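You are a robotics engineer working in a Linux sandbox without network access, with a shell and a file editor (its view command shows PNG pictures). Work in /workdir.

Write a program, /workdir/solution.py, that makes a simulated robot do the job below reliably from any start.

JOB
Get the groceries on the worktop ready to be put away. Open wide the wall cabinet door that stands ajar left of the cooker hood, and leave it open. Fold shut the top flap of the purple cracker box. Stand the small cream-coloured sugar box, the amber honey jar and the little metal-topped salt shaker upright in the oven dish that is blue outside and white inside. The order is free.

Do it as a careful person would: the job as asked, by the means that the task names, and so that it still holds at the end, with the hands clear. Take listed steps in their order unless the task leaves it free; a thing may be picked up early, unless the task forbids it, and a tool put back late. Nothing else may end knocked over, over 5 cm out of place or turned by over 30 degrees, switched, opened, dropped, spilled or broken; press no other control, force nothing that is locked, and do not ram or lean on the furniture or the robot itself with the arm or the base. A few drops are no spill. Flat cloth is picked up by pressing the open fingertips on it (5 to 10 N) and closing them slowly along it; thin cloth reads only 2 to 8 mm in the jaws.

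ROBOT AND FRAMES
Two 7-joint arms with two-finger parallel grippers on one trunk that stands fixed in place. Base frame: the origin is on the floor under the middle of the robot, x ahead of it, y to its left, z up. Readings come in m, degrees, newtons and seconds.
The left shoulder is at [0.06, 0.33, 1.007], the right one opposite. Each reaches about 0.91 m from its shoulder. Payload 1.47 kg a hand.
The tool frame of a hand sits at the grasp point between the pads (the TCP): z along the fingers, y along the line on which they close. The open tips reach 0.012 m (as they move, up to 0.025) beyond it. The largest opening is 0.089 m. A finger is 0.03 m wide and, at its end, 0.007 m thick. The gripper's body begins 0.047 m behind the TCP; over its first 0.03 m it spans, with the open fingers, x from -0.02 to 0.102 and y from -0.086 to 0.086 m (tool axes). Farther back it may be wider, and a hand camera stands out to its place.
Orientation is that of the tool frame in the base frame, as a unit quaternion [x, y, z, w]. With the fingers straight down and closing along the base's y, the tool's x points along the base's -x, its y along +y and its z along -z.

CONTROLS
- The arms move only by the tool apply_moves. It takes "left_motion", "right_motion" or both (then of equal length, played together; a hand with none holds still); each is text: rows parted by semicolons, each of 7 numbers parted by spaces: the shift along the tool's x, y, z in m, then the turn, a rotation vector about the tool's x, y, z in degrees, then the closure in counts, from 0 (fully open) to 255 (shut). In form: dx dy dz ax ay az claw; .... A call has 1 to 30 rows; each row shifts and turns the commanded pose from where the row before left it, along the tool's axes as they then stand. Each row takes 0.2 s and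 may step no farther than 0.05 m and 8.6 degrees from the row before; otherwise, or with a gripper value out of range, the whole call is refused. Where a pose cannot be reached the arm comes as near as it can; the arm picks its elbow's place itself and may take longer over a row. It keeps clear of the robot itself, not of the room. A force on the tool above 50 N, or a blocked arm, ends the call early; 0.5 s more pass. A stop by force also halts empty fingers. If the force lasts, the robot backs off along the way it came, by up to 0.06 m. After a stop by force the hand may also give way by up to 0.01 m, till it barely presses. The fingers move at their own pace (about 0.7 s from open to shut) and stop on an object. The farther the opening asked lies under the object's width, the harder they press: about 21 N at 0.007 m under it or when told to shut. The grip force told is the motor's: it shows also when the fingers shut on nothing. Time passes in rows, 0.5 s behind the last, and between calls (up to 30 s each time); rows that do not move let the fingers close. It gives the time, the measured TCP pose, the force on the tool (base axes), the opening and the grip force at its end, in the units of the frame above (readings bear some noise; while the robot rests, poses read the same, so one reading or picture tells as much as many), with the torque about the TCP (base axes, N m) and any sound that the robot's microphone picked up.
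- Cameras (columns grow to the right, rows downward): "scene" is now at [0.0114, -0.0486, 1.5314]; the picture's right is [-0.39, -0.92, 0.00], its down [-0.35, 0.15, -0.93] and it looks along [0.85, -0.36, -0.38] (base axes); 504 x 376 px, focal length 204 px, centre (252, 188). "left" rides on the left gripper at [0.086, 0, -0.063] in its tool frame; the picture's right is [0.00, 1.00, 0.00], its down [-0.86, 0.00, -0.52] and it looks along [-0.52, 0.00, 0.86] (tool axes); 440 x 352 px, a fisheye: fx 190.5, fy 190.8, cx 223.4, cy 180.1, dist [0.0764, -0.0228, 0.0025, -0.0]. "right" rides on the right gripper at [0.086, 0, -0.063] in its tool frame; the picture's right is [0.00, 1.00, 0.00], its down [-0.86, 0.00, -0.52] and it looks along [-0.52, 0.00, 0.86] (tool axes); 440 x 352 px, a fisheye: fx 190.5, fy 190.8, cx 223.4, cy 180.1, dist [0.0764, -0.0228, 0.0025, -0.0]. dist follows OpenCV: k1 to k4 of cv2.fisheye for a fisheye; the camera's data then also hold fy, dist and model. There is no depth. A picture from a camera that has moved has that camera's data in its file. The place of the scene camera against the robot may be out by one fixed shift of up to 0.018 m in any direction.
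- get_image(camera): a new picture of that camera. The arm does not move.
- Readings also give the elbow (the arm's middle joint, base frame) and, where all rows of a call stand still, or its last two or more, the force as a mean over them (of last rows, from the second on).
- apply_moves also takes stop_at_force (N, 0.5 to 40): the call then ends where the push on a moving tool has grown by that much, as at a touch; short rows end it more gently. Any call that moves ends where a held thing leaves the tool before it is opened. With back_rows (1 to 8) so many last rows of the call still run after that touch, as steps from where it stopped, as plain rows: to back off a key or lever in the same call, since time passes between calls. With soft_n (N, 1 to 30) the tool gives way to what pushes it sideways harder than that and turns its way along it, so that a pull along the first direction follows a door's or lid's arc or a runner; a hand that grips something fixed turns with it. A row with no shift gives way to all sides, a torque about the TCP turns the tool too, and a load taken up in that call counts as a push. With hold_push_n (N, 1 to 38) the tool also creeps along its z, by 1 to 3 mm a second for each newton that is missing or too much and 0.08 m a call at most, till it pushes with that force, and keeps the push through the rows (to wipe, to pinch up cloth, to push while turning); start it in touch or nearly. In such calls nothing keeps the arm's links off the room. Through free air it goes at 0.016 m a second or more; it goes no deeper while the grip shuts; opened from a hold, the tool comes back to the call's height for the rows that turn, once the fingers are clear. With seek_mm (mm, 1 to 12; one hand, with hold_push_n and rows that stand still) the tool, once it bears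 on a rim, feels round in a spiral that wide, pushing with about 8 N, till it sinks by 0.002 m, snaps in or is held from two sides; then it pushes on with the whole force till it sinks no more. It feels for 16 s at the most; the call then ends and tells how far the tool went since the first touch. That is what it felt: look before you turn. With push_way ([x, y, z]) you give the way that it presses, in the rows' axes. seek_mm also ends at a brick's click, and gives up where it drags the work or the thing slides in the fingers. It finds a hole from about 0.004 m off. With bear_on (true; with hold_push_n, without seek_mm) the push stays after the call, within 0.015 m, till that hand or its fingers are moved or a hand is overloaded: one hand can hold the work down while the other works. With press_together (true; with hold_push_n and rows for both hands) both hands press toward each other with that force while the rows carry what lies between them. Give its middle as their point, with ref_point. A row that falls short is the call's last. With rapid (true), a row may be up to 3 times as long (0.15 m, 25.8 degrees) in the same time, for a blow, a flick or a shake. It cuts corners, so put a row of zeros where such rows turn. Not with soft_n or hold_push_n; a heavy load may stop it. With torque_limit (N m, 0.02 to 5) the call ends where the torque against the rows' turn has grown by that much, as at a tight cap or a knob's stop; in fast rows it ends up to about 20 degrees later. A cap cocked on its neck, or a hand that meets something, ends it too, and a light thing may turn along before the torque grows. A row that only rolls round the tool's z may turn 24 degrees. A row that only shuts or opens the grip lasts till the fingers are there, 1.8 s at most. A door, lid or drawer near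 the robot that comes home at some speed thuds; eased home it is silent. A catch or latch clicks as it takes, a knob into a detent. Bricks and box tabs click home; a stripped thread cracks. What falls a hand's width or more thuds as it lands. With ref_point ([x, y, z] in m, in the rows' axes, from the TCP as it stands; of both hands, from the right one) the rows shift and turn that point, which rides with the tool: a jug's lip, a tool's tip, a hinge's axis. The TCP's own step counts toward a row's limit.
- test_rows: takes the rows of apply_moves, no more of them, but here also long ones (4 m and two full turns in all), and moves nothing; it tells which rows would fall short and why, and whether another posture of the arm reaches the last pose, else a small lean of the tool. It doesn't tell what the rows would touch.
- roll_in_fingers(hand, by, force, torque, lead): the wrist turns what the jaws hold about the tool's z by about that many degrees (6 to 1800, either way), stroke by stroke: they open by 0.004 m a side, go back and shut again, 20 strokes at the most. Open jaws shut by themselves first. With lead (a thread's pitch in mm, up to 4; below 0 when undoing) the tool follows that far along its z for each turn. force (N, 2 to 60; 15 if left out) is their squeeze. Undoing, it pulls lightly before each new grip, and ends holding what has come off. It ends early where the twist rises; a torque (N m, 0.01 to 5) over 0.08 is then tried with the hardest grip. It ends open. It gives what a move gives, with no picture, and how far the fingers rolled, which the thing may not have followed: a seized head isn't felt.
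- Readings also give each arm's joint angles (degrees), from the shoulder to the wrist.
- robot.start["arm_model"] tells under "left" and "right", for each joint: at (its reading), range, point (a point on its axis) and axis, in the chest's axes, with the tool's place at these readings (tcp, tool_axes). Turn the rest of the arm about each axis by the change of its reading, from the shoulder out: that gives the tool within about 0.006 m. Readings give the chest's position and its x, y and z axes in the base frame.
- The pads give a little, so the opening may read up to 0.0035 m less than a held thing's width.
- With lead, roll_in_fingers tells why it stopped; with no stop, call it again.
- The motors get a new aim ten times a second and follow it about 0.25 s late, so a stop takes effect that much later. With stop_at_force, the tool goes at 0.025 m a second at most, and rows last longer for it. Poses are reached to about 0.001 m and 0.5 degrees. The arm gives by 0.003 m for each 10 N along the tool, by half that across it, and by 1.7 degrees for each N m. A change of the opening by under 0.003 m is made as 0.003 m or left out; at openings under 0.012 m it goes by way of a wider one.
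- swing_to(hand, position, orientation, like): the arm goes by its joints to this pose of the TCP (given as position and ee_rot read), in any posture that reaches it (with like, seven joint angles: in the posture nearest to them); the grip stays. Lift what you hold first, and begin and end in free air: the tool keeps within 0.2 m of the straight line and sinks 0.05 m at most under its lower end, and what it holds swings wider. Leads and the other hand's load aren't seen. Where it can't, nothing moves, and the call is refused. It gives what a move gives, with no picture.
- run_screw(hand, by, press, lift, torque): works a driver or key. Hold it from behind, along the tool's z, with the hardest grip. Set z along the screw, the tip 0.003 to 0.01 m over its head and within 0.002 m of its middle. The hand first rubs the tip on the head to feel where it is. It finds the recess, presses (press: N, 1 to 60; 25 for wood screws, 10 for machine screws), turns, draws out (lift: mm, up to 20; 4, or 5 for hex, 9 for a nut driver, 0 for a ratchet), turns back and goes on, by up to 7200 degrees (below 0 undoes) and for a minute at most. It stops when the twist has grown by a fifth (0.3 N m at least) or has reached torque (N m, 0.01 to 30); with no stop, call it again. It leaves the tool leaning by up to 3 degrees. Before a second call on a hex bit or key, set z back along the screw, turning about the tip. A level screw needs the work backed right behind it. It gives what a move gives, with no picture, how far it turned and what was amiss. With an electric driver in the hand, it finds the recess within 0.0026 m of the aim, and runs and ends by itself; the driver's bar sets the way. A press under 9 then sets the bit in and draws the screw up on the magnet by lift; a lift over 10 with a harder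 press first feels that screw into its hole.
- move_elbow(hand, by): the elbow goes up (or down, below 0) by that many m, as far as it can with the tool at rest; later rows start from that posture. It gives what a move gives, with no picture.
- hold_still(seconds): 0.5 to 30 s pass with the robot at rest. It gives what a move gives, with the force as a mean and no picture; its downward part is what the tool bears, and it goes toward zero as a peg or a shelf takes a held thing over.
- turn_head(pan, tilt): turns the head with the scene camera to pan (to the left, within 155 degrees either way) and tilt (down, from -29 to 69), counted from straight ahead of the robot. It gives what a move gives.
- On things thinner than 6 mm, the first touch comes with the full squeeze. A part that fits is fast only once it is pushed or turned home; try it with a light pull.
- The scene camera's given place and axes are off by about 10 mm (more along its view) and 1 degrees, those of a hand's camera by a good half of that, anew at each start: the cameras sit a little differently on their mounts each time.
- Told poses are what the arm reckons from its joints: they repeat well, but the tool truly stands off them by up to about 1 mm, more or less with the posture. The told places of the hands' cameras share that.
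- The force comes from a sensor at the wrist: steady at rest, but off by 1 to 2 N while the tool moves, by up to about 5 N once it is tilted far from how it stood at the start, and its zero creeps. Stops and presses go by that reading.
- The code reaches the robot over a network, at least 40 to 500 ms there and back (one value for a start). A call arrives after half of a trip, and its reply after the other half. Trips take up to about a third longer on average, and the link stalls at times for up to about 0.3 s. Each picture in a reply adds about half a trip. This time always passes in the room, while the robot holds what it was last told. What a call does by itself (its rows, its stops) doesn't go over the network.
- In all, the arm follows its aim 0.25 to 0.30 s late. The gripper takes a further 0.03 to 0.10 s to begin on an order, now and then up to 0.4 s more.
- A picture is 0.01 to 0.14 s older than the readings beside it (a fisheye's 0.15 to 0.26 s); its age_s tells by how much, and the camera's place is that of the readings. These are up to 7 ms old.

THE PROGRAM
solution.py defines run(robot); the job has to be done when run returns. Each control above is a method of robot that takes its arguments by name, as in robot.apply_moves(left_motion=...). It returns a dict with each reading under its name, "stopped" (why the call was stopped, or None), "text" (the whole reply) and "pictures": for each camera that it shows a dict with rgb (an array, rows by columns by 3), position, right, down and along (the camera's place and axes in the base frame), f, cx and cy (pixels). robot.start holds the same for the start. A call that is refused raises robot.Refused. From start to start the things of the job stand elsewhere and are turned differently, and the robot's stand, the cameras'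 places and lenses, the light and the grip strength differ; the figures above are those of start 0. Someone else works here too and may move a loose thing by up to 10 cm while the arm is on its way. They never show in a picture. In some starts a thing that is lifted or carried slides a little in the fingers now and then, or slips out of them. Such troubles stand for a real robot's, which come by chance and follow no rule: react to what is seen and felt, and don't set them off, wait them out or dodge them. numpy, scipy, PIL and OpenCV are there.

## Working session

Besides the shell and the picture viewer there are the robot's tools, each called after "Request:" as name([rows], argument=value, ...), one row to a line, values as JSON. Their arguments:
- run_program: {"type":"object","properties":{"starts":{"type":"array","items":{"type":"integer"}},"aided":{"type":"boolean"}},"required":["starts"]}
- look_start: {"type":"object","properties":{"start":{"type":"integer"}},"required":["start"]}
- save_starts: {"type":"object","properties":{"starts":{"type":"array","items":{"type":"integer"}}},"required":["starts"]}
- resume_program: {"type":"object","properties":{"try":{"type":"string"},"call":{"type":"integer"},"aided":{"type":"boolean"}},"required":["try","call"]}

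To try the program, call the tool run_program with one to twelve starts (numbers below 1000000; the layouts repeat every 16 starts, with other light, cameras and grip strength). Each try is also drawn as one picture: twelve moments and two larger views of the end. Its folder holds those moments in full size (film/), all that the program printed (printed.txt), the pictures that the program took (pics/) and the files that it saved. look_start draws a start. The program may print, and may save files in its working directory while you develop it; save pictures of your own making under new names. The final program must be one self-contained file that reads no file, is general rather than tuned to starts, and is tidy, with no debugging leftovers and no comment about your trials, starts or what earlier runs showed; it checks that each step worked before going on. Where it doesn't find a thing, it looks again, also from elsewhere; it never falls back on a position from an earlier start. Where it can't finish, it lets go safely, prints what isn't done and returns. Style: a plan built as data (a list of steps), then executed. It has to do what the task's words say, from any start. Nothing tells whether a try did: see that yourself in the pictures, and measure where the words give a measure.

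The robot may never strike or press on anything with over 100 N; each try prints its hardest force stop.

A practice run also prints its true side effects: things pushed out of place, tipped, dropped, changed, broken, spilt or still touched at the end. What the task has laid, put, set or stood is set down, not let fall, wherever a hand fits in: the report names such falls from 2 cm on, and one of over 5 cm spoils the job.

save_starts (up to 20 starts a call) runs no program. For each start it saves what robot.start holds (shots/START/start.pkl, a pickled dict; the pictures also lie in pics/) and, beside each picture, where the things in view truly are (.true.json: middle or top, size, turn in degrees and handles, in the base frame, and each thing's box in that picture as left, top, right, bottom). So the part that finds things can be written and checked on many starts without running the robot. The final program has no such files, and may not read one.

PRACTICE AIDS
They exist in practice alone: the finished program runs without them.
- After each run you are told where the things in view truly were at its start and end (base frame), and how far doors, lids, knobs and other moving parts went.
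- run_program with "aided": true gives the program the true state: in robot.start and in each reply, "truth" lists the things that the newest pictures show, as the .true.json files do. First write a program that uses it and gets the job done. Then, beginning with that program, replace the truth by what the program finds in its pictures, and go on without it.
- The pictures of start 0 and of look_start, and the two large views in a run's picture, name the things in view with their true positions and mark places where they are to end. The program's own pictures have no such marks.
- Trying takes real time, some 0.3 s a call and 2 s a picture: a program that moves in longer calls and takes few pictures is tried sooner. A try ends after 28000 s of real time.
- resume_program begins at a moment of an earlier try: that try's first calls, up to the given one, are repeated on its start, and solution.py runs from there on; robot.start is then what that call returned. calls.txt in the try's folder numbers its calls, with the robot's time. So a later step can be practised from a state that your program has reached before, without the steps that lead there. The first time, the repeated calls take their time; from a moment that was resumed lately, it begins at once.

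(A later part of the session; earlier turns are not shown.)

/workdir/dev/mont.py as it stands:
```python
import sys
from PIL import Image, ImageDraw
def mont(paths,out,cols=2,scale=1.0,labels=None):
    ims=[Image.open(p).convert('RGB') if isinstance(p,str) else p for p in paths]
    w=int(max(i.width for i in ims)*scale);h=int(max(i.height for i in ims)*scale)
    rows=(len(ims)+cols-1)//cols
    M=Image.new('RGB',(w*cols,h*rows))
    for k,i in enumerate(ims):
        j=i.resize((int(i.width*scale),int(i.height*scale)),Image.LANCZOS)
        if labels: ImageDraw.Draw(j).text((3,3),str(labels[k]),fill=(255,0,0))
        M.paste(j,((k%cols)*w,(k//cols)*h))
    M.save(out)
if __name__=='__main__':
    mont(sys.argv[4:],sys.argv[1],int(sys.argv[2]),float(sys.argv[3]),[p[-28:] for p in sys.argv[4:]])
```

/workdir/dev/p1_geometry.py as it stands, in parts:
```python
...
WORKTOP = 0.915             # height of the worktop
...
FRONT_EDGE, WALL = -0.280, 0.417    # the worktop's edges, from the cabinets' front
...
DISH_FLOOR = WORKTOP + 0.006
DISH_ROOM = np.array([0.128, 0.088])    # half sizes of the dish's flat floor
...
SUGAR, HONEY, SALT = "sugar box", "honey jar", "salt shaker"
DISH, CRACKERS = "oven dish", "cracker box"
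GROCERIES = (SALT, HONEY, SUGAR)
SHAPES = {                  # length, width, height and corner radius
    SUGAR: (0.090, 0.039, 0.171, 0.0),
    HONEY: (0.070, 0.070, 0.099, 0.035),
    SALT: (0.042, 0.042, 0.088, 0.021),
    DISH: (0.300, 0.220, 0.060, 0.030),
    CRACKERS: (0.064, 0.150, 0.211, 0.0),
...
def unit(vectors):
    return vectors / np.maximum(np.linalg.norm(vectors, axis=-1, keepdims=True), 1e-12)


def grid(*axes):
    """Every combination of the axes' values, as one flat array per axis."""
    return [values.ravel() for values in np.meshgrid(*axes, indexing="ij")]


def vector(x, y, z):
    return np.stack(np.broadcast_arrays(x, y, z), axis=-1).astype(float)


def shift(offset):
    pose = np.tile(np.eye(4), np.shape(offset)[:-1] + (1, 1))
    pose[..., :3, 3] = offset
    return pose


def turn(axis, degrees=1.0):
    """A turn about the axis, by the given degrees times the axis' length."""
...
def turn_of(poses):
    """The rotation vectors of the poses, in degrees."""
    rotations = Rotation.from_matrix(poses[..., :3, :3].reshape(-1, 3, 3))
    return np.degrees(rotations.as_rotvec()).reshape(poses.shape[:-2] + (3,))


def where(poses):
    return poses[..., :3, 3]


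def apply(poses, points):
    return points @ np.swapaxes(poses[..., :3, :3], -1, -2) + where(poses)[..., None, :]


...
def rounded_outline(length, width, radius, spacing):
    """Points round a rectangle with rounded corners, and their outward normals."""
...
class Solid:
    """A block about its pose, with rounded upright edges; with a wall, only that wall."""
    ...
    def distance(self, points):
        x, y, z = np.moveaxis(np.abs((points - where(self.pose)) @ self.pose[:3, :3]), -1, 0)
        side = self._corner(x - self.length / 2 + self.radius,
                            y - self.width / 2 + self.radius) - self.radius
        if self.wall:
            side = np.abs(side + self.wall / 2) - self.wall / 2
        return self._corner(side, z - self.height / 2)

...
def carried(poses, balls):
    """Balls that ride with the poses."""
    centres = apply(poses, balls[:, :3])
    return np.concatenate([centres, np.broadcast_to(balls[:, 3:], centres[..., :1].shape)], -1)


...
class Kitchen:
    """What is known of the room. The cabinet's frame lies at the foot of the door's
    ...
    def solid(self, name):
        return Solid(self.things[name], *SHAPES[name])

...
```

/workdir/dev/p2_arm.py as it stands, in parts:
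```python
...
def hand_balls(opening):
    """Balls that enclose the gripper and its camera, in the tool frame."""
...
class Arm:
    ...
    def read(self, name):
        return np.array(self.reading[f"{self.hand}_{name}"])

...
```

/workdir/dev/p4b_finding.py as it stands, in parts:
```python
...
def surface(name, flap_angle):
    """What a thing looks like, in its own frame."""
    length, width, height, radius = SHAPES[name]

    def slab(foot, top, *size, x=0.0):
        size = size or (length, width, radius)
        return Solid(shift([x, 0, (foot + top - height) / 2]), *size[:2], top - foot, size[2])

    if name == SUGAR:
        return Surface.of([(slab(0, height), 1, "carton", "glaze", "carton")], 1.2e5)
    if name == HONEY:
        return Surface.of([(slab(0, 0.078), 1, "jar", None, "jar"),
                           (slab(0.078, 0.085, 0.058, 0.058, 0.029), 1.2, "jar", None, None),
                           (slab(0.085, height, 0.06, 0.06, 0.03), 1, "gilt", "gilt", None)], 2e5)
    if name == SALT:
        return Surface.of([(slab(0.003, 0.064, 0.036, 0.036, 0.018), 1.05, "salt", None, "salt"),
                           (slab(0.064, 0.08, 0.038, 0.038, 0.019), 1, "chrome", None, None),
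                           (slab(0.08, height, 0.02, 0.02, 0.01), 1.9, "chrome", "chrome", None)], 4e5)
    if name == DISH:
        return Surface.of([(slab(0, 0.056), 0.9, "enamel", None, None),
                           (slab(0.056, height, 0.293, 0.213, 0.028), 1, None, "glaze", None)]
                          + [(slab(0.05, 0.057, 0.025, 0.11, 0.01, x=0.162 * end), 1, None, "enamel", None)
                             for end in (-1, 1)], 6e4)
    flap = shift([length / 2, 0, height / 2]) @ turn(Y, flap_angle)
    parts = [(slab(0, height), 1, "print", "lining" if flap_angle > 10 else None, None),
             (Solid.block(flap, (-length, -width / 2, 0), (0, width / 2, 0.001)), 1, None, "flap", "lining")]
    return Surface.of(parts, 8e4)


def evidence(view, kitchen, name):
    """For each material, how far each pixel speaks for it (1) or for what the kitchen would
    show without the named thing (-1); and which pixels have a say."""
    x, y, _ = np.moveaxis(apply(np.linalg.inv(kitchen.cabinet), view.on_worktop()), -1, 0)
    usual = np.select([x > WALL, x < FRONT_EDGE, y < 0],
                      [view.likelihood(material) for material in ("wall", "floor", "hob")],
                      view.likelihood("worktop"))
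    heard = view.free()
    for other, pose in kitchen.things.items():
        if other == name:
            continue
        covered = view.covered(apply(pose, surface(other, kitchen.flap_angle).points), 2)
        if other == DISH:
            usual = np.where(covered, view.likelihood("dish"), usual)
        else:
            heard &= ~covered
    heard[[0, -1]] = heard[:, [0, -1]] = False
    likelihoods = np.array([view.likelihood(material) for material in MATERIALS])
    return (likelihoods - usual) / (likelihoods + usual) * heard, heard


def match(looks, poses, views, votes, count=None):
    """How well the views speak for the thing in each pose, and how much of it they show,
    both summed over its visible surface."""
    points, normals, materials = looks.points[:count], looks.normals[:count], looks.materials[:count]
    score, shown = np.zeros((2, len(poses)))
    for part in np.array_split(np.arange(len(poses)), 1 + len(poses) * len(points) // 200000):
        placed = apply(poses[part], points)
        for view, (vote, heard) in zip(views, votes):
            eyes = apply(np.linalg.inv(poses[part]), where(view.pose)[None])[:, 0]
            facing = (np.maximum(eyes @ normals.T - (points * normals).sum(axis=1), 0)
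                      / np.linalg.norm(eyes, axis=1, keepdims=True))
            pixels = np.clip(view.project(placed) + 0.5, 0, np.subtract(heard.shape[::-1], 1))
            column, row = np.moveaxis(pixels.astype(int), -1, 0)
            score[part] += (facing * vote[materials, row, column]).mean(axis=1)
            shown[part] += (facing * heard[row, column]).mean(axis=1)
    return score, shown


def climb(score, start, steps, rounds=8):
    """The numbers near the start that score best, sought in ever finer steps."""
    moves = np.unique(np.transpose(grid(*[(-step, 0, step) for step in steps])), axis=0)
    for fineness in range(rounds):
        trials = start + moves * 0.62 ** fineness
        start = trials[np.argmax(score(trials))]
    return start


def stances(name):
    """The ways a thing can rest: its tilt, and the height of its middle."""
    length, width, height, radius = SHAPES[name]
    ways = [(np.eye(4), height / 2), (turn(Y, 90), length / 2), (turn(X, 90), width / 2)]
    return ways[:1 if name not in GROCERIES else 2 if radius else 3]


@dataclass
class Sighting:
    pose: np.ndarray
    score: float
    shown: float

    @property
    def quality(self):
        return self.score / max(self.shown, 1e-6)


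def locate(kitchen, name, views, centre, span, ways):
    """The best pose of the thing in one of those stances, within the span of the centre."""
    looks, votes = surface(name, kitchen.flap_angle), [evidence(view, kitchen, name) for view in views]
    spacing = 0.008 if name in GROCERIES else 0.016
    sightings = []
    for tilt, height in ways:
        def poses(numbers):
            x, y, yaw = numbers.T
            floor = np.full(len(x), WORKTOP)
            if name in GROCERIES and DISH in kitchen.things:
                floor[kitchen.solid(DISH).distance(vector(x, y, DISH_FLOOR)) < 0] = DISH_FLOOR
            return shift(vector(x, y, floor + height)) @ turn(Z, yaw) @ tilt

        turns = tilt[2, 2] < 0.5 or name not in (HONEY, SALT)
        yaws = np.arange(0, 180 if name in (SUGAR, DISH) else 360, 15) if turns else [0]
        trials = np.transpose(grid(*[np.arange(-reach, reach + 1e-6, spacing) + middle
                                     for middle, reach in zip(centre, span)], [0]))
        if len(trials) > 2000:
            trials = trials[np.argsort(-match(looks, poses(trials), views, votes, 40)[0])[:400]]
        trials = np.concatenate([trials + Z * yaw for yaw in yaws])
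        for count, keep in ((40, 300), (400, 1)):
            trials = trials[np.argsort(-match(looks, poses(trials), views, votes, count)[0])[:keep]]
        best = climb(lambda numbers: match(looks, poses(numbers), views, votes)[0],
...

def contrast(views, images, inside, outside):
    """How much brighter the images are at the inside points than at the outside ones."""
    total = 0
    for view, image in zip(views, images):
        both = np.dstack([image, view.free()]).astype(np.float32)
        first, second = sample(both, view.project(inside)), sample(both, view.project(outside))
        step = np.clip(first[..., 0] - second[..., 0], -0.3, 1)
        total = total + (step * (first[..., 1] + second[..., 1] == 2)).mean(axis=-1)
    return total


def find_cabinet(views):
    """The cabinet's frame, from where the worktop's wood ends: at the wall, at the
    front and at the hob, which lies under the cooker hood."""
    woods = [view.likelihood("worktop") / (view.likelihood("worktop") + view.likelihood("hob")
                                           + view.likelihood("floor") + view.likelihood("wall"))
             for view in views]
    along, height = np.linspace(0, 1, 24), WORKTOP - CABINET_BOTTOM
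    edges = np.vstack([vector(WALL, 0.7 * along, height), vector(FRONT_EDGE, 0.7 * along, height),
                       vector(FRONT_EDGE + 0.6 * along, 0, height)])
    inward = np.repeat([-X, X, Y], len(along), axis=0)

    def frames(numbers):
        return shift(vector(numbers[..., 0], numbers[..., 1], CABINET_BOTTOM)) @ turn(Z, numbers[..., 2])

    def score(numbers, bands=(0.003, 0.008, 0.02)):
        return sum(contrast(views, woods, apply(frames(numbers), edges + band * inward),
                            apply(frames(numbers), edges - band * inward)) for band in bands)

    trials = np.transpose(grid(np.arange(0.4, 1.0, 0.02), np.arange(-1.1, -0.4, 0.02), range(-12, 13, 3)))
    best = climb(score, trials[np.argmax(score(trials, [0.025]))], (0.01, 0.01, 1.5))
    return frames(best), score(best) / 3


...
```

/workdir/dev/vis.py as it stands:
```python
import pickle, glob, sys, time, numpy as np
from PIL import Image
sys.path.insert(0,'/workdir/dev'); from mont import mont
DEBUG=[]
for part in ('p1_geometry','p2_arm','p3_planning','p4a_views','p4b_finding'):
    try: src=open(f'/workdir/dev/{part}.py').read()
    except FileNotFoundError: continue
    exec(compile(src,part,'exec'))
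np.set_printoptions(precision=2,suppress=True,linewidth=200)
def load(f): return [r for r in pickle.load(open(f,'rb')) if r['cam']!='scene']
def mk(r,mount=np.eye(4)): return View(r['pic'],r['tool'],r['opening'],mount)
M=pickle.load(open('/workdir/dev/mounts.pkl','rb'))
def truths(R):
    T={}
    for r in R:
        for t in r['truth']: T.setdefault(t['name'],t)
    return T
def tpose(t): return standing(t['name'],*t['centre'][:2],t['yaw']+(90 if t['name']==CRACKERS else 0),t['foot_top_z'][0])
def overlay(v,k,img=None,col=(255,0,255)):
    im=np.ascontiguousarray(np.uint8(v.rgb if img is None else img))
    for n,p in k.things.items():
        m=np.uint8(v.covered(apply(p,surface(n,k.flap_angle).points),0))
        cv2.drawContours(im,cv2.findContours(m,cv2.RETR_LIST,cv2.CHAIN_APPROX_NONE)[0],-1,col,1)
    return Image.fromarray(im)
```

View /workdir/dev/m1.png

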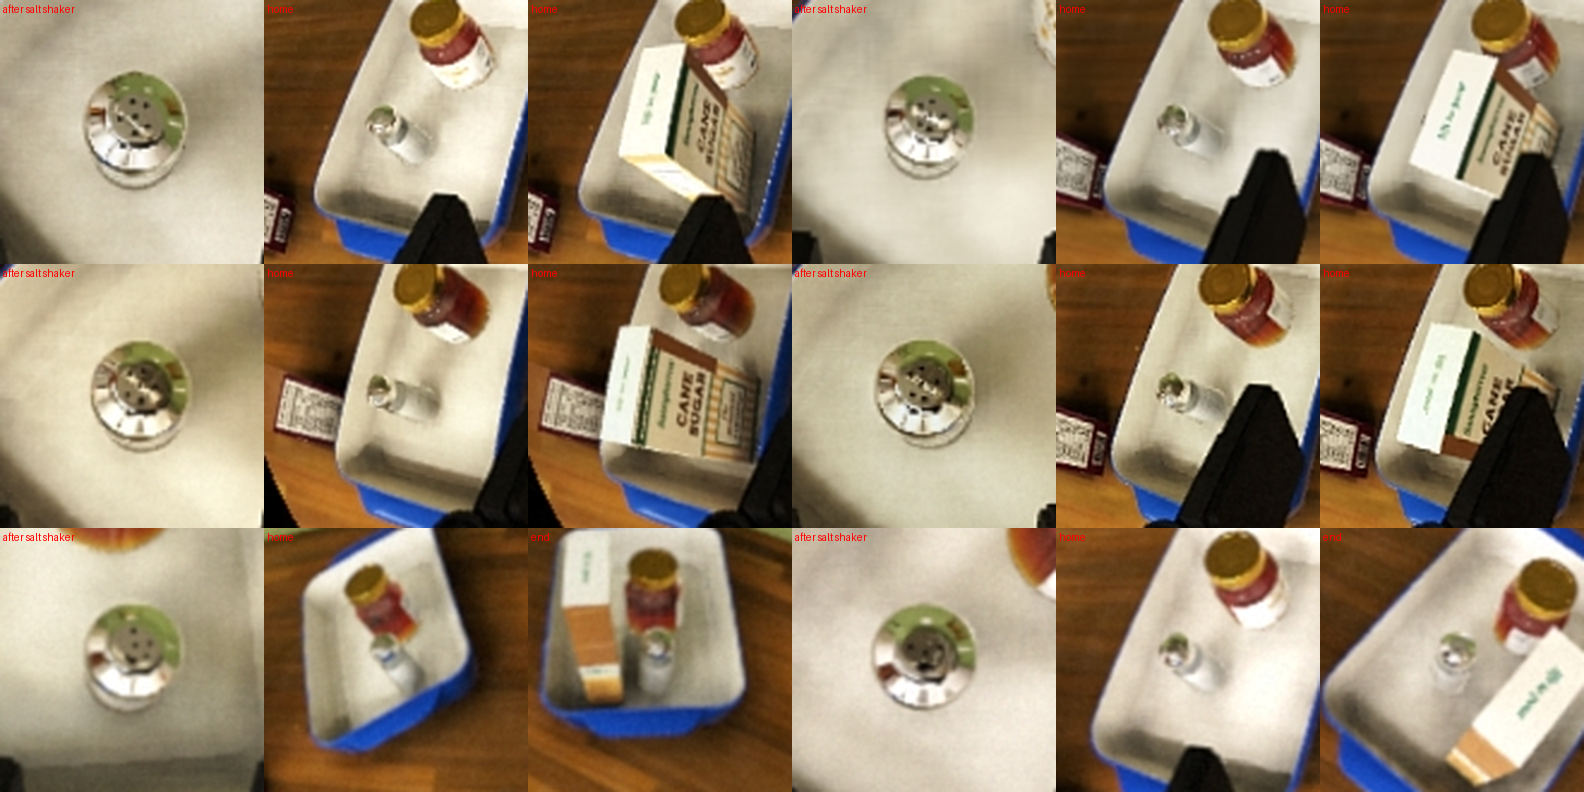

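```bash
cd /workdir/dev; export OMP_NUM_THREADS=1 OPENBLAS_NUM_THREADS=1
cat > p4a_views.py <<'E'


# -------------------------------------------------------------------- pictures

# Mean and spread of each colour's redness, yellowness and brightness, in logarithms.
COLOURS = {
    "wood": ((0.07, 0.91, 4.10), (0.055, 0.13, 0.36)),
    "shade": ((0.12, 0.55, 3.25), (0.07, 0.21, 0.35)),
    "white": ((-0.01, 0.11, 5.30), (0.04, 0.10, 0.27)),
    "grey": ((-0.02, 0.28, 4.60), (0.06, 0.14, 0.42)),
    "black": ((-0.02, 0.05, 3.10), (0.08, 0.15, 0.50)),
    "blue": ((-0.34, -0.75, 4.00), (0.19, 0.20, 0.45)),
    "green": ((-0.33, 0.55, 4.55), (0.09, 0.16, 0.50)),
    "gold": ((-0.19, 1.20, 4.35), (0.09, 0.24, 0.42)),
    "amber": ((0.50, 0.30, 4.00), (0.19, 0.18, 0.48)),
    "purple": ((1.10, -0.25, 3.80), (0.42, 0.25, 0.45)),
    "card": ((0.07, 0.62, 4.65), (0.10, 0.14, 0.35)),
    "any": ((0.10, 0.40, 4.30), (0.45, 0.60, 0.85)),
}
# How much of a material is finely patterned, and the share of each colour in it.
MATERIALS = {
    "worktop": (0.25, dict(wood=0.90, shade=0.08)),
    "wall": (0.25, dict(green=0.92, white=0.03, grey=0.02)),
    "hob": (0.40, dict(black=0.85, grey=0.08, shade=0.05)),
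    "floor": (0.40, dict(white=0.40, grey=0.30, black=0.25)),
    "glaze": (0.08, dict(white=0.78, grey=0.19)),
    "enamel": (0.40, dict(blue=0.70, black=0.18, shade=0.08)),
    "rim": (0.60, dict(white=0.35, blue=0.25, wood=0.12, grey=0.12, black=0.08, shade=0.05)),
    "gilt": (0.45, dict(gold=0.85, card=0.05, grey=0.03, white=0.03)),
    "jar": (0.45, dict(amber=0.55, white=0.20, grey=0.18, shade=0.03)),
    "chrome": (0.85, dict(grey=0.42, white=0.17, green=0.17, wood=0.08, black=0.08, card=0.05)),
    "salt": (0.35, dict(white=0.62, grey=0.30, card=0.05)),
    "carton": (0.55, dict(white=0.40, grey=0.33, card=0.19, green=0.02, gold=0.02)),
    "carton top": (0.30, dict(white=0.80, grey=0.15, green=0.02)),
    "print": (0.50, dict(purple=0.42, amber=0.18, card=0.13, gold=0.07, grey=0.07, white=0.07)),
    "flap": (0.45, dict(purple=0.55, amber=0.15, grey=0.10, white=0.10, black=0.05)),
    "lining": (0.50, dict(card=0.35, shade=0.25, wood=0.15, grey=0.12, black=0.10)),
}


def material_likelihoods(rgb):
    """How likely each material is to look as each pixel does."""
    features = np.log(rgb + 8) @ np.float32([[1, -1.45, 0.45], [0, 1, -1], [1 / 3] * 3]).T
    colours = np.dstack([np.exp(-0.5 * (((features - mean) / spread) ** 2).sum(axis=-1)) / spread.prod()
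                         for mean, spread in np.float32(list(COLOURS.values()))])
    light = features[..., 2]
    detail = cv2.GaussianBlur(light, (0, 0), 0.7) - cv2.GaussianBlur(light, (0, 0), 2)
    patterned = 1 - np.exp(-cv2.GaussianBlur(detail ** 2, (0, 0), 1.2) / 0.035 ** 2)
    return {material: (colours @ np.float32([{"any": 0.03, **shares}.get(name, 0) for name in COLOURS]) + 1e-4)
            * (busy * patterned + (1 - busy) * (1 - patterned))
            for material, (busy, shares) in MATERIALS.items()}


def sample(image, pixels):
    """The image's values at the pixels (..., 2); zero outside it."""
    flat = np.clip(pixels, -9, 9999).reshape(-1, 2).astype(np.float32)
    rows = np.resize(flat, (-(-len(flat) // 1024), 1024, 2))
    values = cv2.remap(np.float32(image), rows, None, cv2.INTER_LINEAR).reshape(-1, *image.shape[2:])
    return values[:len(flat)].reshape(pixels.shape[:-1] + image.shape[2:])


class View:
    """A picture from a hand camera. The mount is the camera's true pose against the told
    one; the tool's pose and the balls that enclose the robot tell which pixels it hides."""

    def __init__(self, picture, mount, tool, robot_balls):
        self.rgb, self.mount = np.asarray(picture["rgb"], np.float32), mount
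        self.told = shift(picture["position"])
        axes = np.column_stack([picture["right"], picture["down"], picture["along"]])
        self.told[:3, :3] = Rotation.from_matrix(axes).as_matrix()
        self.focal = np.float32([picture["f"], picture["fy"]])
        self.centre = np.float32([picture["cx"], picture["cy"]])
        self.lens = np.float32([*picture["dist"][::-1], 1])
        self.likelihoods = material_likelihoods(self.rgb)
        self.free = self._free(tool, robot_balls)

    @property
    def pose(self):
        return self.told @ self.mount

    def project(self, points):
        local = np.float32((points - where(self.pose)) @ self.pose[:3, :3])
        aside = np.maximum(np.hypot(local[..., 0], local[..., 1]), 1e-9)
        angle = np.minimum(np.arctan2(aside, local[..., 2]), 1.7)
        radius = angle * np.polyval(self.lens, angle ** 2)
        return local[..., :2] * (radius / aside)[..., None] * self.focal + self.centre

    def on_worktop(self):
        """Where each pixel's ray meets the worktop's plane (far away if it never does)."""
        offsets = (np.dstack(np.indices(self.rgb.shape[:2])[::-1]) - self.centre) / self.focal
        angles = np.linspace(0, 1.7, 200)
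        angle = np.interp(np.linalg.norm(offsets, axis=-1, keepdims=True),
                          angles * np.polyval(self.lens, angles ** 2), angles)
        rays = np.dstack([unit(offsets) * np.sin(angle), np.cos(angle)]) @ self.pose[:3, :3].T
        return where(self.pose) + rays * (WORKTOP - self.pose[2, 3]) / np.minimum(rays[..., 2:], -0.01)

    def covered(self, points, margin):
        """The pixels within the outline of the points, and a margin round it."""
        mask = np.zeros(self.rgb.shape[:2], np.uint8)
        ahead = points[unit(points - where(self.pose)) @ self.pose[:3, 2] > 0.2]
        if len(ahead):
            outline = cv2.convexHull(np.int32(np.round(self.project(ahead))))
            cv2.fillConvexPoly(mask, outline, 1)
            cv2.polylines(mask, [outline], True, 1, 2 * margin + 1)
        return mask > 0

    def _free(self, tool, robot_balls):
        """Which pixels show the room, not the robot or the lens' dark rim."""
        rows, columns = np.indices(self.rgb.shape[:2])
        palm = self.project(apply(tool, np.array([[0.024, 0, -0.047]])))[0, 1]
        free = (np.hypot(columns - self.centre[0], rows - self.centre[1]) < 212) & (rows < palm)
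        free[[0, -1]] = free[:, [0, -1]] = False
        sphere = unit(np.random.default_rng(0).normal(size=(200, 3)))
        for *centre, radius in robot_balls:
            if (centre - where(self.pose)) @ self.pose[:3, 2] > 0.02:
                free &= ~self.covered(centre + (radius + 0.002) * sphere, 1)
        return free


def wood_grain(view, spots):
    """The worktop's pattern at the spots as the view shows it, and where it is bare wood."""
    pixels = view.project(spots)
    red, green, blue = np.moveaxis(np.log(sample(view.rgb, pixels) + 8), -1, 0)
    wood = (red - green > 0.25) & (green - blue > 0.25) & (sample(view.free, pixels) == 1)
    wood &= np.linalg.norm(spots - where(view.pose), axis=-1) < 0.75
    weight = np.float32(wood)
    light = (red + green) * weight

    def smooth(image, size):
        return cv2.GaussianBlur(image, (0, 0), size) / (cv2.GaussianBlur(weight, (0, 0), size) + 1e-3)

    grain = (smooth(light, 1.2) - smooth(light, 9)) * weight
    return np.uint8(np.clip(128 + 300 * grain, 0, 255)), cv2.erode(np.uint8(wood), np.ones((21, 21)))


def calibrate(views):
    """Finds how a camera truly sits on its mount: the worktop's grain has to lie in
    the same place in all of its views."""
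    xs, ys = np.arange(0.25, 1.05, 0.002), np.arange(-0.9, 0.9, 0.002)
    spots = vector(xs[None], ys[:, None], WORKTOP)

    def mount_of(numbers):
        return shift(numbers[:3] * 0.006) @ turn(numbers[3:] * 0.6)

    def misfit(numbers):
        poses = np.array([view.told for view in views])[seen_by] @ mount_of(numbers)
        rays = np.einsum("...ab,...b->...a", poses[..., :3, :3], sights)
        hits = where(poses) + rays * (WORKTOP - poses[..., 2, 3:]) / rays[..., 2:]
        return np.append((hits[:, 0] - hits[:, 1])[:, :2] / 0.001, numbers)

    numbers = np.zeros(6)
    for window in (41, 25):
        grains = [wood_grain(view, spots) for view in views]
        seen_by, sights = [], []
        for pair in itertools.combinations(range(len(views)), 2):
            (first, first_bare), (second, second_bare) = (grains[index] for index in pair)
            marks = cv2.goodFeaturesToTrack(first, 60, 0.05, 12, mask=first_bare & second_bare, blockSize=11)
            if marks is None:
                continue
            flow = dict(winSize=(window, window), maxLevel=2)
            found = cv2.calcOpticalFlowPyrLK(first, second, marks, None, **flow)[0]
            back = cv2.calcOpticalFlowPyrLK(second, first, found, None, **flow)[0]
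            matches = np.hstack([marks, found])[np.linalg.norm(back - marks, axis=-1)[:, 0] < 0.5]
            places = vector(xs[0] + 0.002 * matches[..., 0], ys[0] + 0.002 * matches[..., 1], WORKTOP)
            sights += list(np.stack([apply(np.linalg.inv(views[index].pose), places[:, side])
                                     for side, index in enumerate(pair)], axis=1))
            seen_by += [pair] * len(places)
        if len(sights) < 20:
            break
        seen_by, sights = np.array(seen_by), np.array(sights)
        numbers = least_squares(misfit, numbers, loss="soft_l1").x
        numbers = least_squares(misfit, numbers, loss="cauchy").x
        for view in views:
            view.mount = mount_of(numbers)
    return views[0].mount
E
python3 - <<'E'
s=open('p4b_finding.py').read()
a=s.index('def evidence('); b=s.index('def match(')
s=s[:a]+'''def evidence(view, kitchen, name):
    """For each material, how far each pixel speaks for it (1) or for what the kitchen would
    show without the named thing (-1); and which pixels have a say."""
    x, y, _ = np.moveaxis(apply(np.linalg.inv(kitchen.cabinet), view.on_worktop()), -1, 0)
    zones = {"wall": x > WALL, "floor": x < FRONT_EDGE, "hob": y < 0}
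    heard = view.free.copy()
    for other, pose in kitchen.things.items():
        if other == name:
            continue
        covered = view.covered(apply(pose, surface(other, kitchen.flap_angle).points), 2)
        if other == DISH:
            mouth = rounded_outline(*(2 * DISH_ROOM + 0.02), 0.03, 0.01)[0] + Z * SHAPES[DISH][2] / 2
            zones = {"glaze": view.covered(apply(pose, mouth), 0), "rim": covered, **zones}
        else:
            heard &= ~covered
    usual = np.select(list(zones.values()), [view.likelihoods[material] for material in zones],
                      view.likelihoods["worktop"])
    likelihoods = np.array(list(view.likelihoods.values()))
    return (likelihoods - usual) / (likelihoods + usual) * heard, heard


'''+s[b:]
s=s.replace('''"carton", "glaze", "carton"''','''"carton", "carton top", "carton"''')
a=s.index('def stances('); b=s.index('def contrast(')
s=s[:a]+'''def stances(name):
    """The ways a thing can rest, upright first."""
    ways = [np.eye(4), turn(Y, 90), turn(X, 90)]
    return ways[:{SUGAR: 3, HONEY: 2, SALT: 2}.get(name, 1)]


@dataclass
class Sighting:
    pose: np.ndarray
    score: float
    shown: float

    @property
    def quality(self):
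        return self.score / max(self.shown, 1e-6)


def locate(kitchen, name, views, centre, span, ways):
    """The best pose of the thing in one of those stances, within the span of the centre."""
    looks, votes = surface(name, kitchen.flap_angle), [evidence(view, kitchen, name) for view in views]
    spacing = 0.008 if name in GROCERIES else 0.016
    sightings = []
    for stance in ways:
        def poses(numbers):
            x, y, yaw = numbers.T
            floor = np.full(len(x), WORKTOP)
            if name in GROCERIES and DISH in kitchen.things:
                floor[kitchen.solid(DISH).distance(vector(x, y, DISH_FLOOR)) < 0] = DISH_FLOOR
            return shift(vector(x, y, floor + Solid(stance, *SHAPES[name]).top)) @ turn(Z, yaw) @ stance

        def best(trials, count, keep):
            return trials[np.argsort(-match(looks, poses(trials), views, votes, count)[0])[:keep]]

        upright = stance[2, 2] > 0.5
        sweep = 180 if not upright else 0 if name in (HONEY, SALT) else 90
        trials = np.transpose(grid(*[middle + spacing * np.arange(-(reach // spacing), reach // spacing + 1)
                                     for middle, reach in zip(centre, np.broadcast_to(span, 2))], [0]))
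        trials = np.concatenate([best(trials, 60, 400) + Z * yaw for yaw in range(-sweep, sweep + 1, 15)])
        found = climb(lambda numbers: match(looks, poses(numbers), views, votes)[0],
                      best(best(trials, 40, 300), 400, 1)[0], (spacing / 2, spacing / 2, min(sweep, 7)))
        pose = poses(found[None])
        sightings.append(Sighting(pose[0], *np.ravel(match(looks, pose, views, votes))))
    return max(sightings, key=lambda sighting: sighting.score * (1.15 if sighting.pose[2, 2] > 0.5 else 1))


def measure_flap(kitchen, views):
    """The angle at which the cracker box's flap stands open."""
    angles, votes = range(0, 121, 10), [evidence(view, kitchen, CRACKERS) for view in views]
    scores = []
    for angle in angles:
        looks = surface(CRACKERS, angle)
        scores.append(len(looks.points) * match(looks, kitchen.things[CRACKERS][None], views, votes)[0][0])
    DEBUG.append(scores)
    return angles[np.argmax(scores)]


'''+s[b:]
s=s.replace("np.dstack([image, view.free()]).astype(np.float32)","np.dstack([image, view.free])")
s=s.replace('''    woods = [view.likelihood("worktop") / (view.likelihood("worktop") + view.likelihood("hob")
                                           + view.likelihood("floor") + view.likelihood("wall"))
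             for view in views]''','''    woods = [view.likelihoods["worktop"] / sum(view.likelihoods[material] for material in
                                               ("worktop", "hob", "floor", "wall")) for view in views]''')
open('p4b_finding.py','w').write(s)
s=open('vis.py').read()
s=s.replace("def mk(r,mount=np.eye(4)): return View(r['pic'],r['tool'],r['opening'],mount)","def mk(r,mount=np.eye(4)): return View(r['pic'],mount,r['tool'],r['balls'] if 'balls' in r else carried(r['tool'],hand_balls(r['opening'])))")
open('vis.py','w').write(s)
E
cat > /tmp/t5.py <<'E'
exec(open('/workdir/dev/vis.py').read())
import collections
out=collections.defaultdict(list)
for f in sorted(glob.glob('/workdir/runs/00[89]*/record.pkl'))[int(sys.argv[1])::2]:
    R=load(f); T=truths(R); k=Kitchen(); k.cabinet=shift(T['middle wall cabinet right door']['pivot']); k.flap_angle=0
    for n in SHAPES: k.things[n]=tpose(T[n])
    for r in R:
        for t in r['truth']:
            if t['name'] in SHAPES and t['tilt']<3: k.things[t['name']]=tpose(t)
        kind,*rest=r['tag'].split(' ',1)
        if kind not in('pre','near','after','over') : continue
        n=DISH if kind=='over' else rest[0]; v=mk(r,M[f,'right']); p=k.things[n]
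        rot=p.copy(); rot[:3,3]=0
        s=locate(k,n,[v],where(p)[:2]+[.013,-.011],0.12,[rot])
        e=(np.linalg.inv(r['tool'][:3,:3])@(where(s.pose)-where(p)))[:2]*1000
        out[kind,n].append('(%.0f %.0f%s q%.1f s%.2f)'%(*e,'' if n in(HONEY,SALT) else ' %.0f°'%turn_of(s.pose@np.linalg.inv(p))[2],s.quality,s.shown))
for key in sorted(out): print(key,*out[key])
E
python3 /tmp/t5.py 0 > /tmp/o0 & python3 /tmp/t5.py 1 > /tmp/o1; wait; sort /tmp/o0 /tmp/o1
```

```text
('after', 'honey jar') (-0 -1 q0.8 s0.10) (-2 1 q0.8 s0.09) (-0 -1 q0.7 s0.09) (-2 1 q0.8 s0.09) (-1 1 q0.8 s0.09)
('after', 'honey jar') (-2 2 q0.8 s0.09) (-1 4 q0.8 s0.09) (1 -2 q0.8 s0.12) (2 3 q0.8 s0.09) (-1 0 q0.8 s0.09)
('after', 'salt shaker') (1 2 q0.6 s0.05) (0 4 q0.7 s0.05) (-0 -2 q0.6 s0.05) (1 4 q0.5 s0.06) (17 4 q0.2 s0.15)
('after', 'salt shaker') (2 0 q0.6 s0.05) (0 2 q0.8 s0.05) (1 -1 q0.6 s0.05) (1 -1 q0.6 s0.05)
('after', 'sugar box') (-2 12 1° q0.2 s0.04) (-81 -68 -29° q0.4 s0.03) (-13 59 -2° q0.1 s0.06) (-16 -10 -77° q0.1 s0.03)
('after', 'sugar box') (-91 -64 -32° q0.3 s0.02) (-71 -76 64° q0.1 s0.08) (-2 0 42° q0.1 s0.04) (1 -5 -9° q0.1 s0.04)
('near', 'honey jar') (-0 -0 q0.7 s0.09) (-1 -2 q0.7 s0.09) (-4 0 q0.6 s0.08) (-1 -0 q0.6 s0.08) (-1 0 q0.7 s0.08)
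('near', 'honey jar') (-1 1 q0.6 s0.08) (-1 2 q0.6 s0.08) (2 -1 q0.7 s0.09) (-9 3 q0.6 s0.10) (-3 2 q0.6 s0.09) (-2 2 q0.7 s0.09) (0 1 q0.7 s0.08)
('near', 'salt shaker') (0 2 q0.7 s0.04) (2 3 q0.7 s0.04) (1 2 q0.7 s0.04) (1 -2 q0.7 s0.04) (-102 6 q0.5 s0.15) (-35 -5 q0.5 s0.13) (0 3 q0.8 s0.08)
('near', 'salt shaker') (2 -0 q0.7 s0.04) (2 -0 q0.7 s0.04) (-0 -1 q0.8 s0.04) (2 -0 q0.6 s0.06) (2 -1 q0.4 s0.06) (-1 1 q0.7 s0.04)
('near', 'sugar box') (-68 -2 -98° q0.6 s0.12) (-77 -16 70° q0.3 s0.13) (-43 -1 101° q0.5 s0.10) (55 7 -85° q0.2 s0.13)
('near', 'sugar box') (-81 -15 -105° q0.4 s0.14) (-75 1 -85° q0.6 s0.14) (49 9 -99° q0.2 s0.12) (-75 10 -77° q0.3 s0.11)
('over', 'oven dish') (2 -3 -2° q0.9 s0.11) (1 1 -1° q1.0 s0.24) (0 -0 -1° q1.0 s0.22) (0 3 0° q1.0 s0.12) (1 0 -2° q1.0 s0.25) (1 1 -1° q1.0 s0.22) (2 -4 -0° q1.0 s0.14) (2 -3 -1° q1.0 s0.30) (2 -2 -0° q1.0 s0.21) (2 -0 -1° q1.0 s0.14) (0 4 1° q1.0 s0.28) (1 -0 -1° q1.0 s0.14) (2 2 -1° q1.0 s0.25) (17 31 21° q0.7 s0.31)
('over', 'oven dish') (6 -15 -9° q0.8 s0.14) (2 0 -0° q1.0 s0.25) (2 -2 -1° q1.0 s0.24) (1 -1 0° q1.0 s0.13) (2 -0 -0° q1.0 s0.25) (2 -2 1° q1.0 s0.21) (0 -2 0° q1.0 s0.13) (1 -1 -1° q1.0 s0.23) (0 -0 -0° q1.0 s0.35) (-1 2 1° q1.0 s0.10) (1 -0 -0° q1.0 s0.17) (1 1 -1° q1.0 s0.25) (0 -3 0° q1.0 s0.09)
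('pre', 'honey jar') (-0 -2 q0.7 s0.10) (-2 -1 q0.7 s0.09) (-2 -2 q0.7 s0.09) (-1 0 q0.7 s0.09) (-1 -0 q0.7 s0.09)
('pre', 'honey jar') (-1 1 q0.7 s0.09) (-1 1 q0.7 s0.09) (1 -1 q0.7 s0.12) (0 1 q0.7 s0.09) (0 0 q0.7 s0.09) (0 -1 q0.7 s0.09) (-0 1 q0.8 s0.09)
('pre', 'salt shaker') (-1 2 q0.9 s0.05) (1 2 q0.8 s0.05) (-2 -1 q0.9 s0.05) (2 -1 q0.8 s0.05) (2 3 q0.8 s0.06) (2 1 q0.7 s0.06) (0 2 q0.9 s0.12)
('pre', 'salt shaker') (1 -1 q0.8 s0.05) (-2 0 q0.8 s0.05) (-3 -1 q0.8 s0.05) (1 -1 q0.8 s0.05) (-0 -1 q0.8 s0.05) (0 -1 q0.8 s0.05)
('pre', 'sugar box') (-1 1 1° q1.0 s0.04) (-2 3 -1° q1.0 s0.04) (37 3 -76° q0.2 s0.12) (33 13 63° q0.3 s0.12)
('pre', 'sugar box') (-91 -1 32° q0.3 s0.09) (-0 0 2° q1.0 s0.04) (-34 41 -64° q0.5 s0.08) (45 -2 -65° q0.2 s0.12)
```

```bash
cd /workdir/dev; export OMP_NUM_THREADS=1 OPENBLAS_NUM_THREADS=1
python3 - <<'E'
s=open('p4b_finding.py').read()
a=s.index('def match('); b=s.index('def climb(')
s=s[:a]+'''def match(looks, poses, views, votes, count=None):
    """For the thing in each pose: the evidence summed over its outline in the views, the
    size of the part that has a say, and how many whole views of it that amounts to."""
    points, normals, materials = looks.points[:count], looks.normals[:count], looks.materials[:count]
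    score, size, shown = np.zeros((3, len(poses)))
    for part in np.array_split(np.arange(len(poses)), 1 + len(poses) * len(points) // 200000):
        placed = apply(poses[part], points)
        for view, (vote, heard) in zip(views, votes):
            eyes = apply(np.linalg.inv(poses[part]), where(view.pose)[None])[:, 0]
            ranges = (eyes ** 2).sum(axis=1, keepdims=True) - 2 * eyes @ points.T + (points ** 2).sum(axis=1)
            sizes = np.maximum(eyes @ normals.T - (points * normals).sum(axis=1), 0) / ranges ** 1.5
            pixels = np.clip(view.project(placed) + 0.5, 0, np.subtract(heard.shape[::-1], 1))
            column, row = np.moveaxis(pixels.astype(int), -1, 0)
            seen = (sizes * heard[row, column]).sum(axis=1)
            score[part] += (sizes * vote[materials, row, column]).sum(axis=1)
            size[part] += seen
            shown[part] += seen / (sizes.sum(axis=1) + 1e-9)
    return score, size, shown


'''+s[b:]
s=s.replace('''    score: float
    shown: float

    @property
    def quality(self):
        return self.score / max(self.shown, 1e-6)''','''    score: float
    size: float
    shown: float

    @property
    def quality(self):
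        return self.score / max(self.size, 1e-6)''')
s=s.replace("len(looks.points) * match(","match(")
open('p4b_finding.py','w').write(s)
E
python3 /tmp/t5.py 0 > /tmp/o0 & python3 /tmp/t5.py 1 > /tmp/o1; wait; sort /tmp/o0 /tmp/o1 | sed 's/ s1.00//g'
```

```text
('after', 'honey jar') (-0 -1 q0.9) (-2 1 q0.8) (-0 0 q0.8) (-2 1 q0.8) (-1 1 q0.8)
('after', 'honey jar') (-2 2 q0.8) (-1 4 q0.8) (0 -2 q0.9) (2 3 q0.8) (-1 0 q0.8)
('after', 'salt shaker') (1 2 q0.6) (0 4 q0.7) (0 -2 q0.6) (2 2 q0.6) (1 3 q0.3)
('after', 'salt shaker') (2 0 q0.6) (-1 2 q0.8) (1 -0 q0.6) (1 -1 q0.6)
('after', 'sugar box') (-3 -13 -80° q0.1 s0.82) (24 -12 34° q0.2 s0.70) (3 0 43° q0.1 s0.93) (-4 6 6° q0.1)
('after', 'sugar box') (-7 0 27° q0.2 s0.92) (-29 -11 -81° q0.1 s0.88) (-9 -14 7° q0.2 s0.98) (-13 -11 -81° q0.1 s0.82)
('near', 'honey jar') (-1 1 q0.7) (-1 2 q0.7) (-0 -2 q0.7) (-3 3 q0.7) (0 2 q0.7) (-0 1 q0.7) (-0 1 q0.8)
('near', 'honey jar') (1 0 q0.7) (-1 -1 q0.7) (-4 0 q0.7) (-1 -0 q0.7) (-1 0 q0.8)
('near', 'salt shaker') (0 2 q0.7) (1 2 q0.7) (0 1 q0.7) (1 -2 q0.7) (0 3 q0.5) (-1 1 q0.6) (-1 2 q0.8)
('near', 'salt shaker') (2 -0 q0.8) (2 -0 q0.8) (-0 -1 q0.8) (2 -0 q0.6) (0 -2 q0.6) (-1 1 q0.7)
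('near', 'sugar box') (-1 2 -0° q1.0) (-1 2 0° q1.0) (-1 -2 2° q1.0) (-1 3 -1° q1.0)
('near', 'sugar box') (2 -0 -1° q1.0) (-1 -0 3° q1.0) (-17 23 -80° q0.5 s0.94) (-1 -0 -0° q1.0)
('over', 'oven dish') (1 -1 -0° q1.0 s0.32) (1 0 -1° q1.0 s0.52) (-0 -0 -1° q1.0 s0.38) (-1 5 0° q1.0 s0.35) (-0 3 -0° q1.0 s0.52) (2 -0 -2° q1.0 s0.40) (2 -4 -0° q1.0 s0.25) (1 -3 -1° q1.0 s0.61) (2 -2 0° q1.0 s0.36) (2 -1 -1° q1.0 s0.48) (1 2 0° q1.0 s0.64) (1 -1 -1° q1.0 s0.32) (6 6 -1° q1.0 s0.50) (13 32 14° q0.7 s0.64)
('over', 'oven dish') (6 -15 -8° q0.8 s0.40) (2 0 -0° q1.0 s0.54) (2 -2 -0° q1.0 s0.46) (0 -1 -0° q1.0 s0.36) (2 -1 0° q1.0 s0.54) (2 -2 1° q1.0 s0.38) (6 -15 -5° q0.8 s0.44) (1 -1 -0° q1.0 s0.52) (1 -0 -1° q1.0 s0.72) (-1 2 1° q1.0 s0.29) (1 0 -0° q1.0 s0.51) (1 1 -1° q1.0 s0.50) (-0 -3 -0° q1.0 s0.18)
('pre', 'honey jar') (-0 -2 q0.7) (-0 -0 q0.7) (-2 -2 q0.7) (-1 0 q0.7) (-1 -0 q0.8)
('pre', 'honey jar') (-1 1 q0.8) (-1 1 q0.7) (1 -1 q0.7) (0 1 q0.7) (0 0 q0.7) (0 -1 q0.8) (-1 1 q0.8)
('pre', 'salt shaker') (-0 -1 q0.9) (-2 -0 q0.8) (-3 -0 q0.9) (1 -1 q0.8) (-0 -0 q0.8) (0 -1 q0.8)
('pre', 'salt shaker') (-1 2 q0.9) (-1 3 q0.8) (-2 -1 q0.9) (-0 -1 q0.8) (2 3 q0.8) (2 2 q0.8) (-1 1 q0.9)
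('pre', 'sugar box') (-1 1 1° q1.0) (-23 1 -2° q0.6) (-2 -2 -1° q1.0) (3 10 23° q0.6)
('pre', 'sugar box') (-29 -1 -7° q0.6) (-0 0 3° q1.0) (2 -3 -1° q0.9) (-0 1 1° q1.0)
```

```bash
cd /workdir/dev; export OMP_NUM_THREADS=1 OPENBLAS_NUM_THREADS=1; cat > /tmp/t6.py <<'E'
exec(open('/workdir/dev/vis.py').read())
tiles=[];lab=[]
for f in sorted(glob.glob('/workdir/runs/00[89]*/record.pkl')):
    R=load(f); T=truths(R); k=Kitchen(); k.cabinet=shift(T['middle wall cabinet right door']['pivot']); k.flap_angle=0
    for n in SHAPES: k.things[n]=tpose(T[n])
    for r in R:
        for t in r['truth']:
            if t['name'] in SHAPES and t['tilt']<3: k.things[t['name']]=tpose(t)
        kind,*rest=r['tag'].split(' ',1)
        if not(kind=='over' or kind in('pre','near') and rest[0]==SUGAR): continue
        n=DISH if kind=='over' else rest[0]; v=mk(r,M[f,'right']); p=k.things[n]
        rot=p.copy(); rot[:3,3]=0
        s=locate(k,n,[v],where(p)[:2]+[.013,-.011],0.12,[rot])
        if np.linalg.norm(where(s.pose)-where(p))>.008:
            tr=match(surface(n,0),p[None],[v],[evidence(v,k,n)])[0][0]
            k2=Kitchen({n:s.pose}); tiles.append(overlay(v,k2)); lab.append('%s %s found %.0f true %.0f'%(f[-18:-11],r['tag'],s.score,tr))
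            e=evidence(v,k,n)[0][list(MATERIALS).index('glaze' if n==DISH else 'carton top')]; tiles.append(Image.fromarray(np.uint8(128+127*e))); lab.append('')
mont(tiles,'/workdir/dev/m1.png',4,.9,lab); print([l for l in lab if l])
E
python3 /tmp/t6.py
```

```text
Traceback (most recent call last):
  File "/tmp/t6.py", line 18, in <module>
    mont(tiles,'/workdir/dev/m1.png',4,.9,lab); print([l for l in lab if l])
    ~~~~^^^^^^^^^^^^^^^^^^^^^^^^^^^^^^^^^^^^^^
  File "/workdir/dev/mont.py", line 10, in mont
    if labels: ImageDraw.Draw(j).text((3,3),str(labels[k]),fill=(255,0,0))
               ~~~~~~~~~~~~~~~~~~~~~~^^^^^^^^^^^^^^^^^^^^^^^^^^^^^^^^^^^^^
TypeError: color must be int or single-element tuple
```

View /workdir/dev/m1.png

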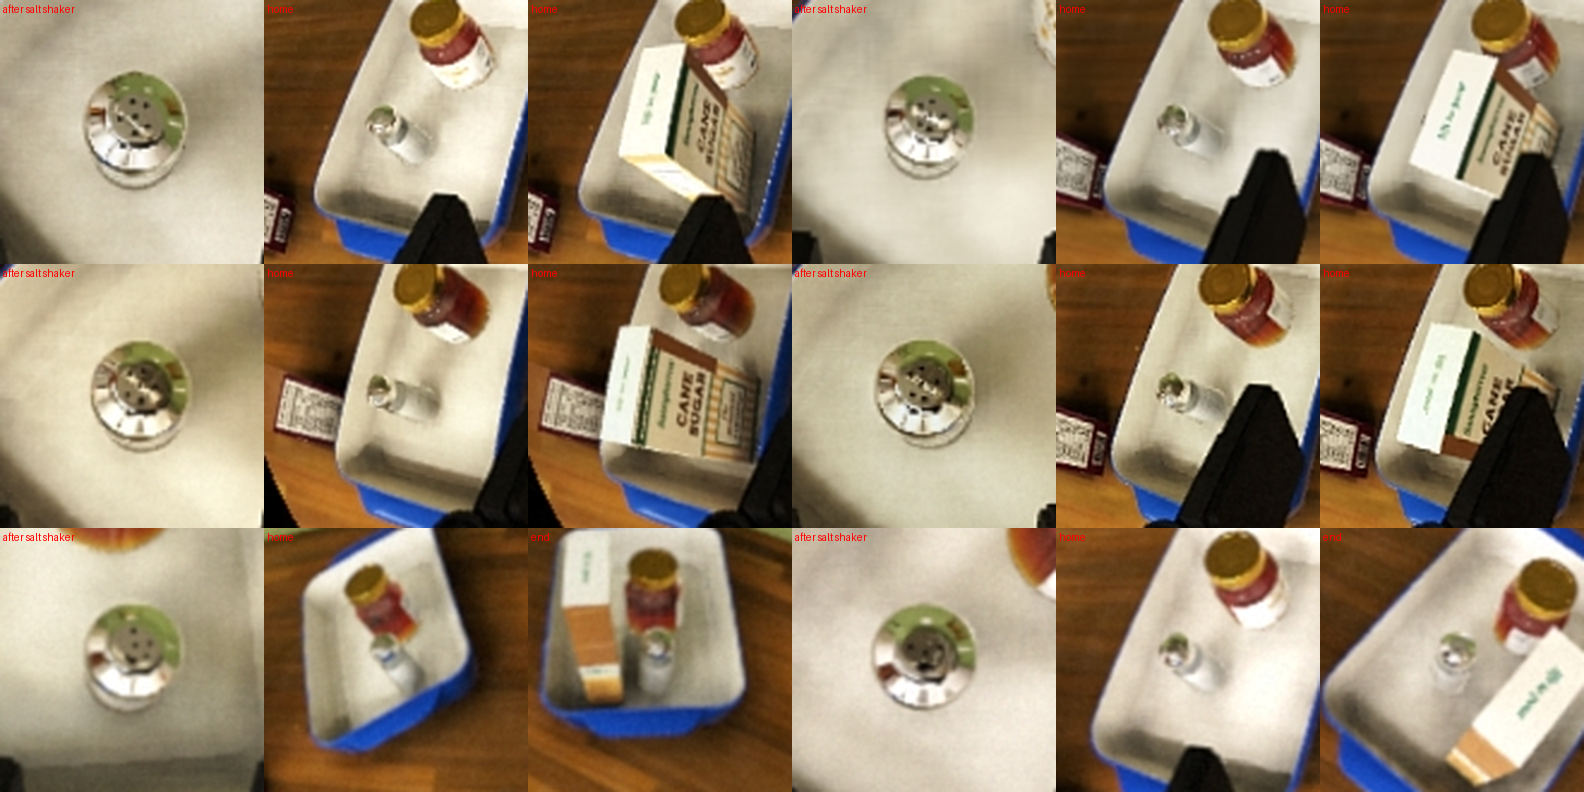

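```bash
cd /workdir/dev; export OMP_NUM_THREADS=1 OPENBLAS_NUM_THREADS=1; sed -i "s/isinstance(p,str) else p for/isinstance(p,str) else p.convert('RGB') for/" mont.py; python3 /tmp/t6.py
```

```text
['_start1 over honey jar found 20579 true 23067', '_start1 pre sugar box found 8940 true 15901', '_start2 pre sugar box found 10451 true 17520', 'start14 over honey jar found 24714 true 27214', 'start14 near sugar box found 19844 true 26613', '_start7 over honey jar found 37221 true 37357', '_start7 pre sugar box found 10802 true 17699', '_start7 over sugar box found 21734 true 19747']
```

```bash
cd /workdir/dev; export OMP_NUM_THREADS=1 OPENBLAS_NUM_THREADS=1
python3 - <<'E'
s=open('p4b_finding.py').read()
s=s.replace('''    """For the thing in each pose: the evidence summed over its outline in the views, the
    size of the part that has a say, and how many whole views of it that amounts to."""''','''    """For the thing in each pose, summed over the views: the evidence within its outline,
    in all and on average, and the share of it that shows."""''')
s=s.replace("score, size, shown = np.zeros((3, len(poses)))","score, agreement, shown = np.zeros((3, len(poses)))")
s=s.replace('''            seen = (sizes * heard[row, column]).sum(axis=1)
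            score[part] += (sizes * vote[materials, row, column]).sum(axis=1)
            size[part] += seen
            shown[part] += seen / (sizes.sum(axis=1) + 1e-9)
    return score, size, shown''','''            total, whole = (sizes * vote[materials, row, column]).sum(axis=1), sizes.sum(axis=1) + 1e-9
            score[part] += total
            agreement[part] += total / whole
            shown[part] += (sizes * heard[row, column]).sum(axis=1) / whole
    return score, agreement, shown''')
s=s.replace("    size: float\n    shown","    agreement: float\n    shown").replace("self.score / max(self.size, 1e-6)","self.agreement / max(self.shown, 1e-6)")
s=s.replace('''        def best(trials, count, keep):
            return trials[np.argsort(-match(looks, poses(trials), views, votes, count)[0])[:keep]]
''','''        def likeliest(trials, count, keep):
            return trials[np.argsort(-match(looks, poses(trials), views, votes, count)[1])[:keep]]

        def score(trials):
            return match(looks, poses(trials), views, votes)[0]
''')
s=s.replace('''        trials = np.concatenate([best(trials, 60, 400) + Z * yaw for yaw in range(-sweep, sweep + 1, 15)])
        found = climb(lambda numbers: match(looks, poses(numbers), views, votes)[0],
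                      best(best(trials, 40, 300), 400, 1)[0], (spacing / 2, spacing / 2, min(sweep, 7)))
''','''        trials = likeliest(trials, 60, 500)
        trials = np.concatenate([trials + Z * yaw for yaw in range(-sweep, sweep + 1, 15)])
        trials = likeliest(likeliest(trials, 80, 600), 500, 40)
        found = climb(score, trials[np.argmax(score(trials))], (spacing / 2, spacing / 2, min(sweep, 7)))
''')
s=s.replace("def climb(score, start, steps, rounds=8):","def climb(score, start, steps):").replace('''    for fineness in range(rounds):
        trials = start + moves * 0.62 ** fineness''','''    for fineness in (1, 1, 0.7, 0.5, 0.35, 0.25, 0.15, 0.1):
        trials = start + moves * fineness''')
open('p4b_finding.py','w').write(s)
E
time python3 /tmp/t6.py
```

```text
['_start7 over sugar box found 21951 true 19747']
real	0m18.460s
user	0m17.974s
sys	0m0.480s
```

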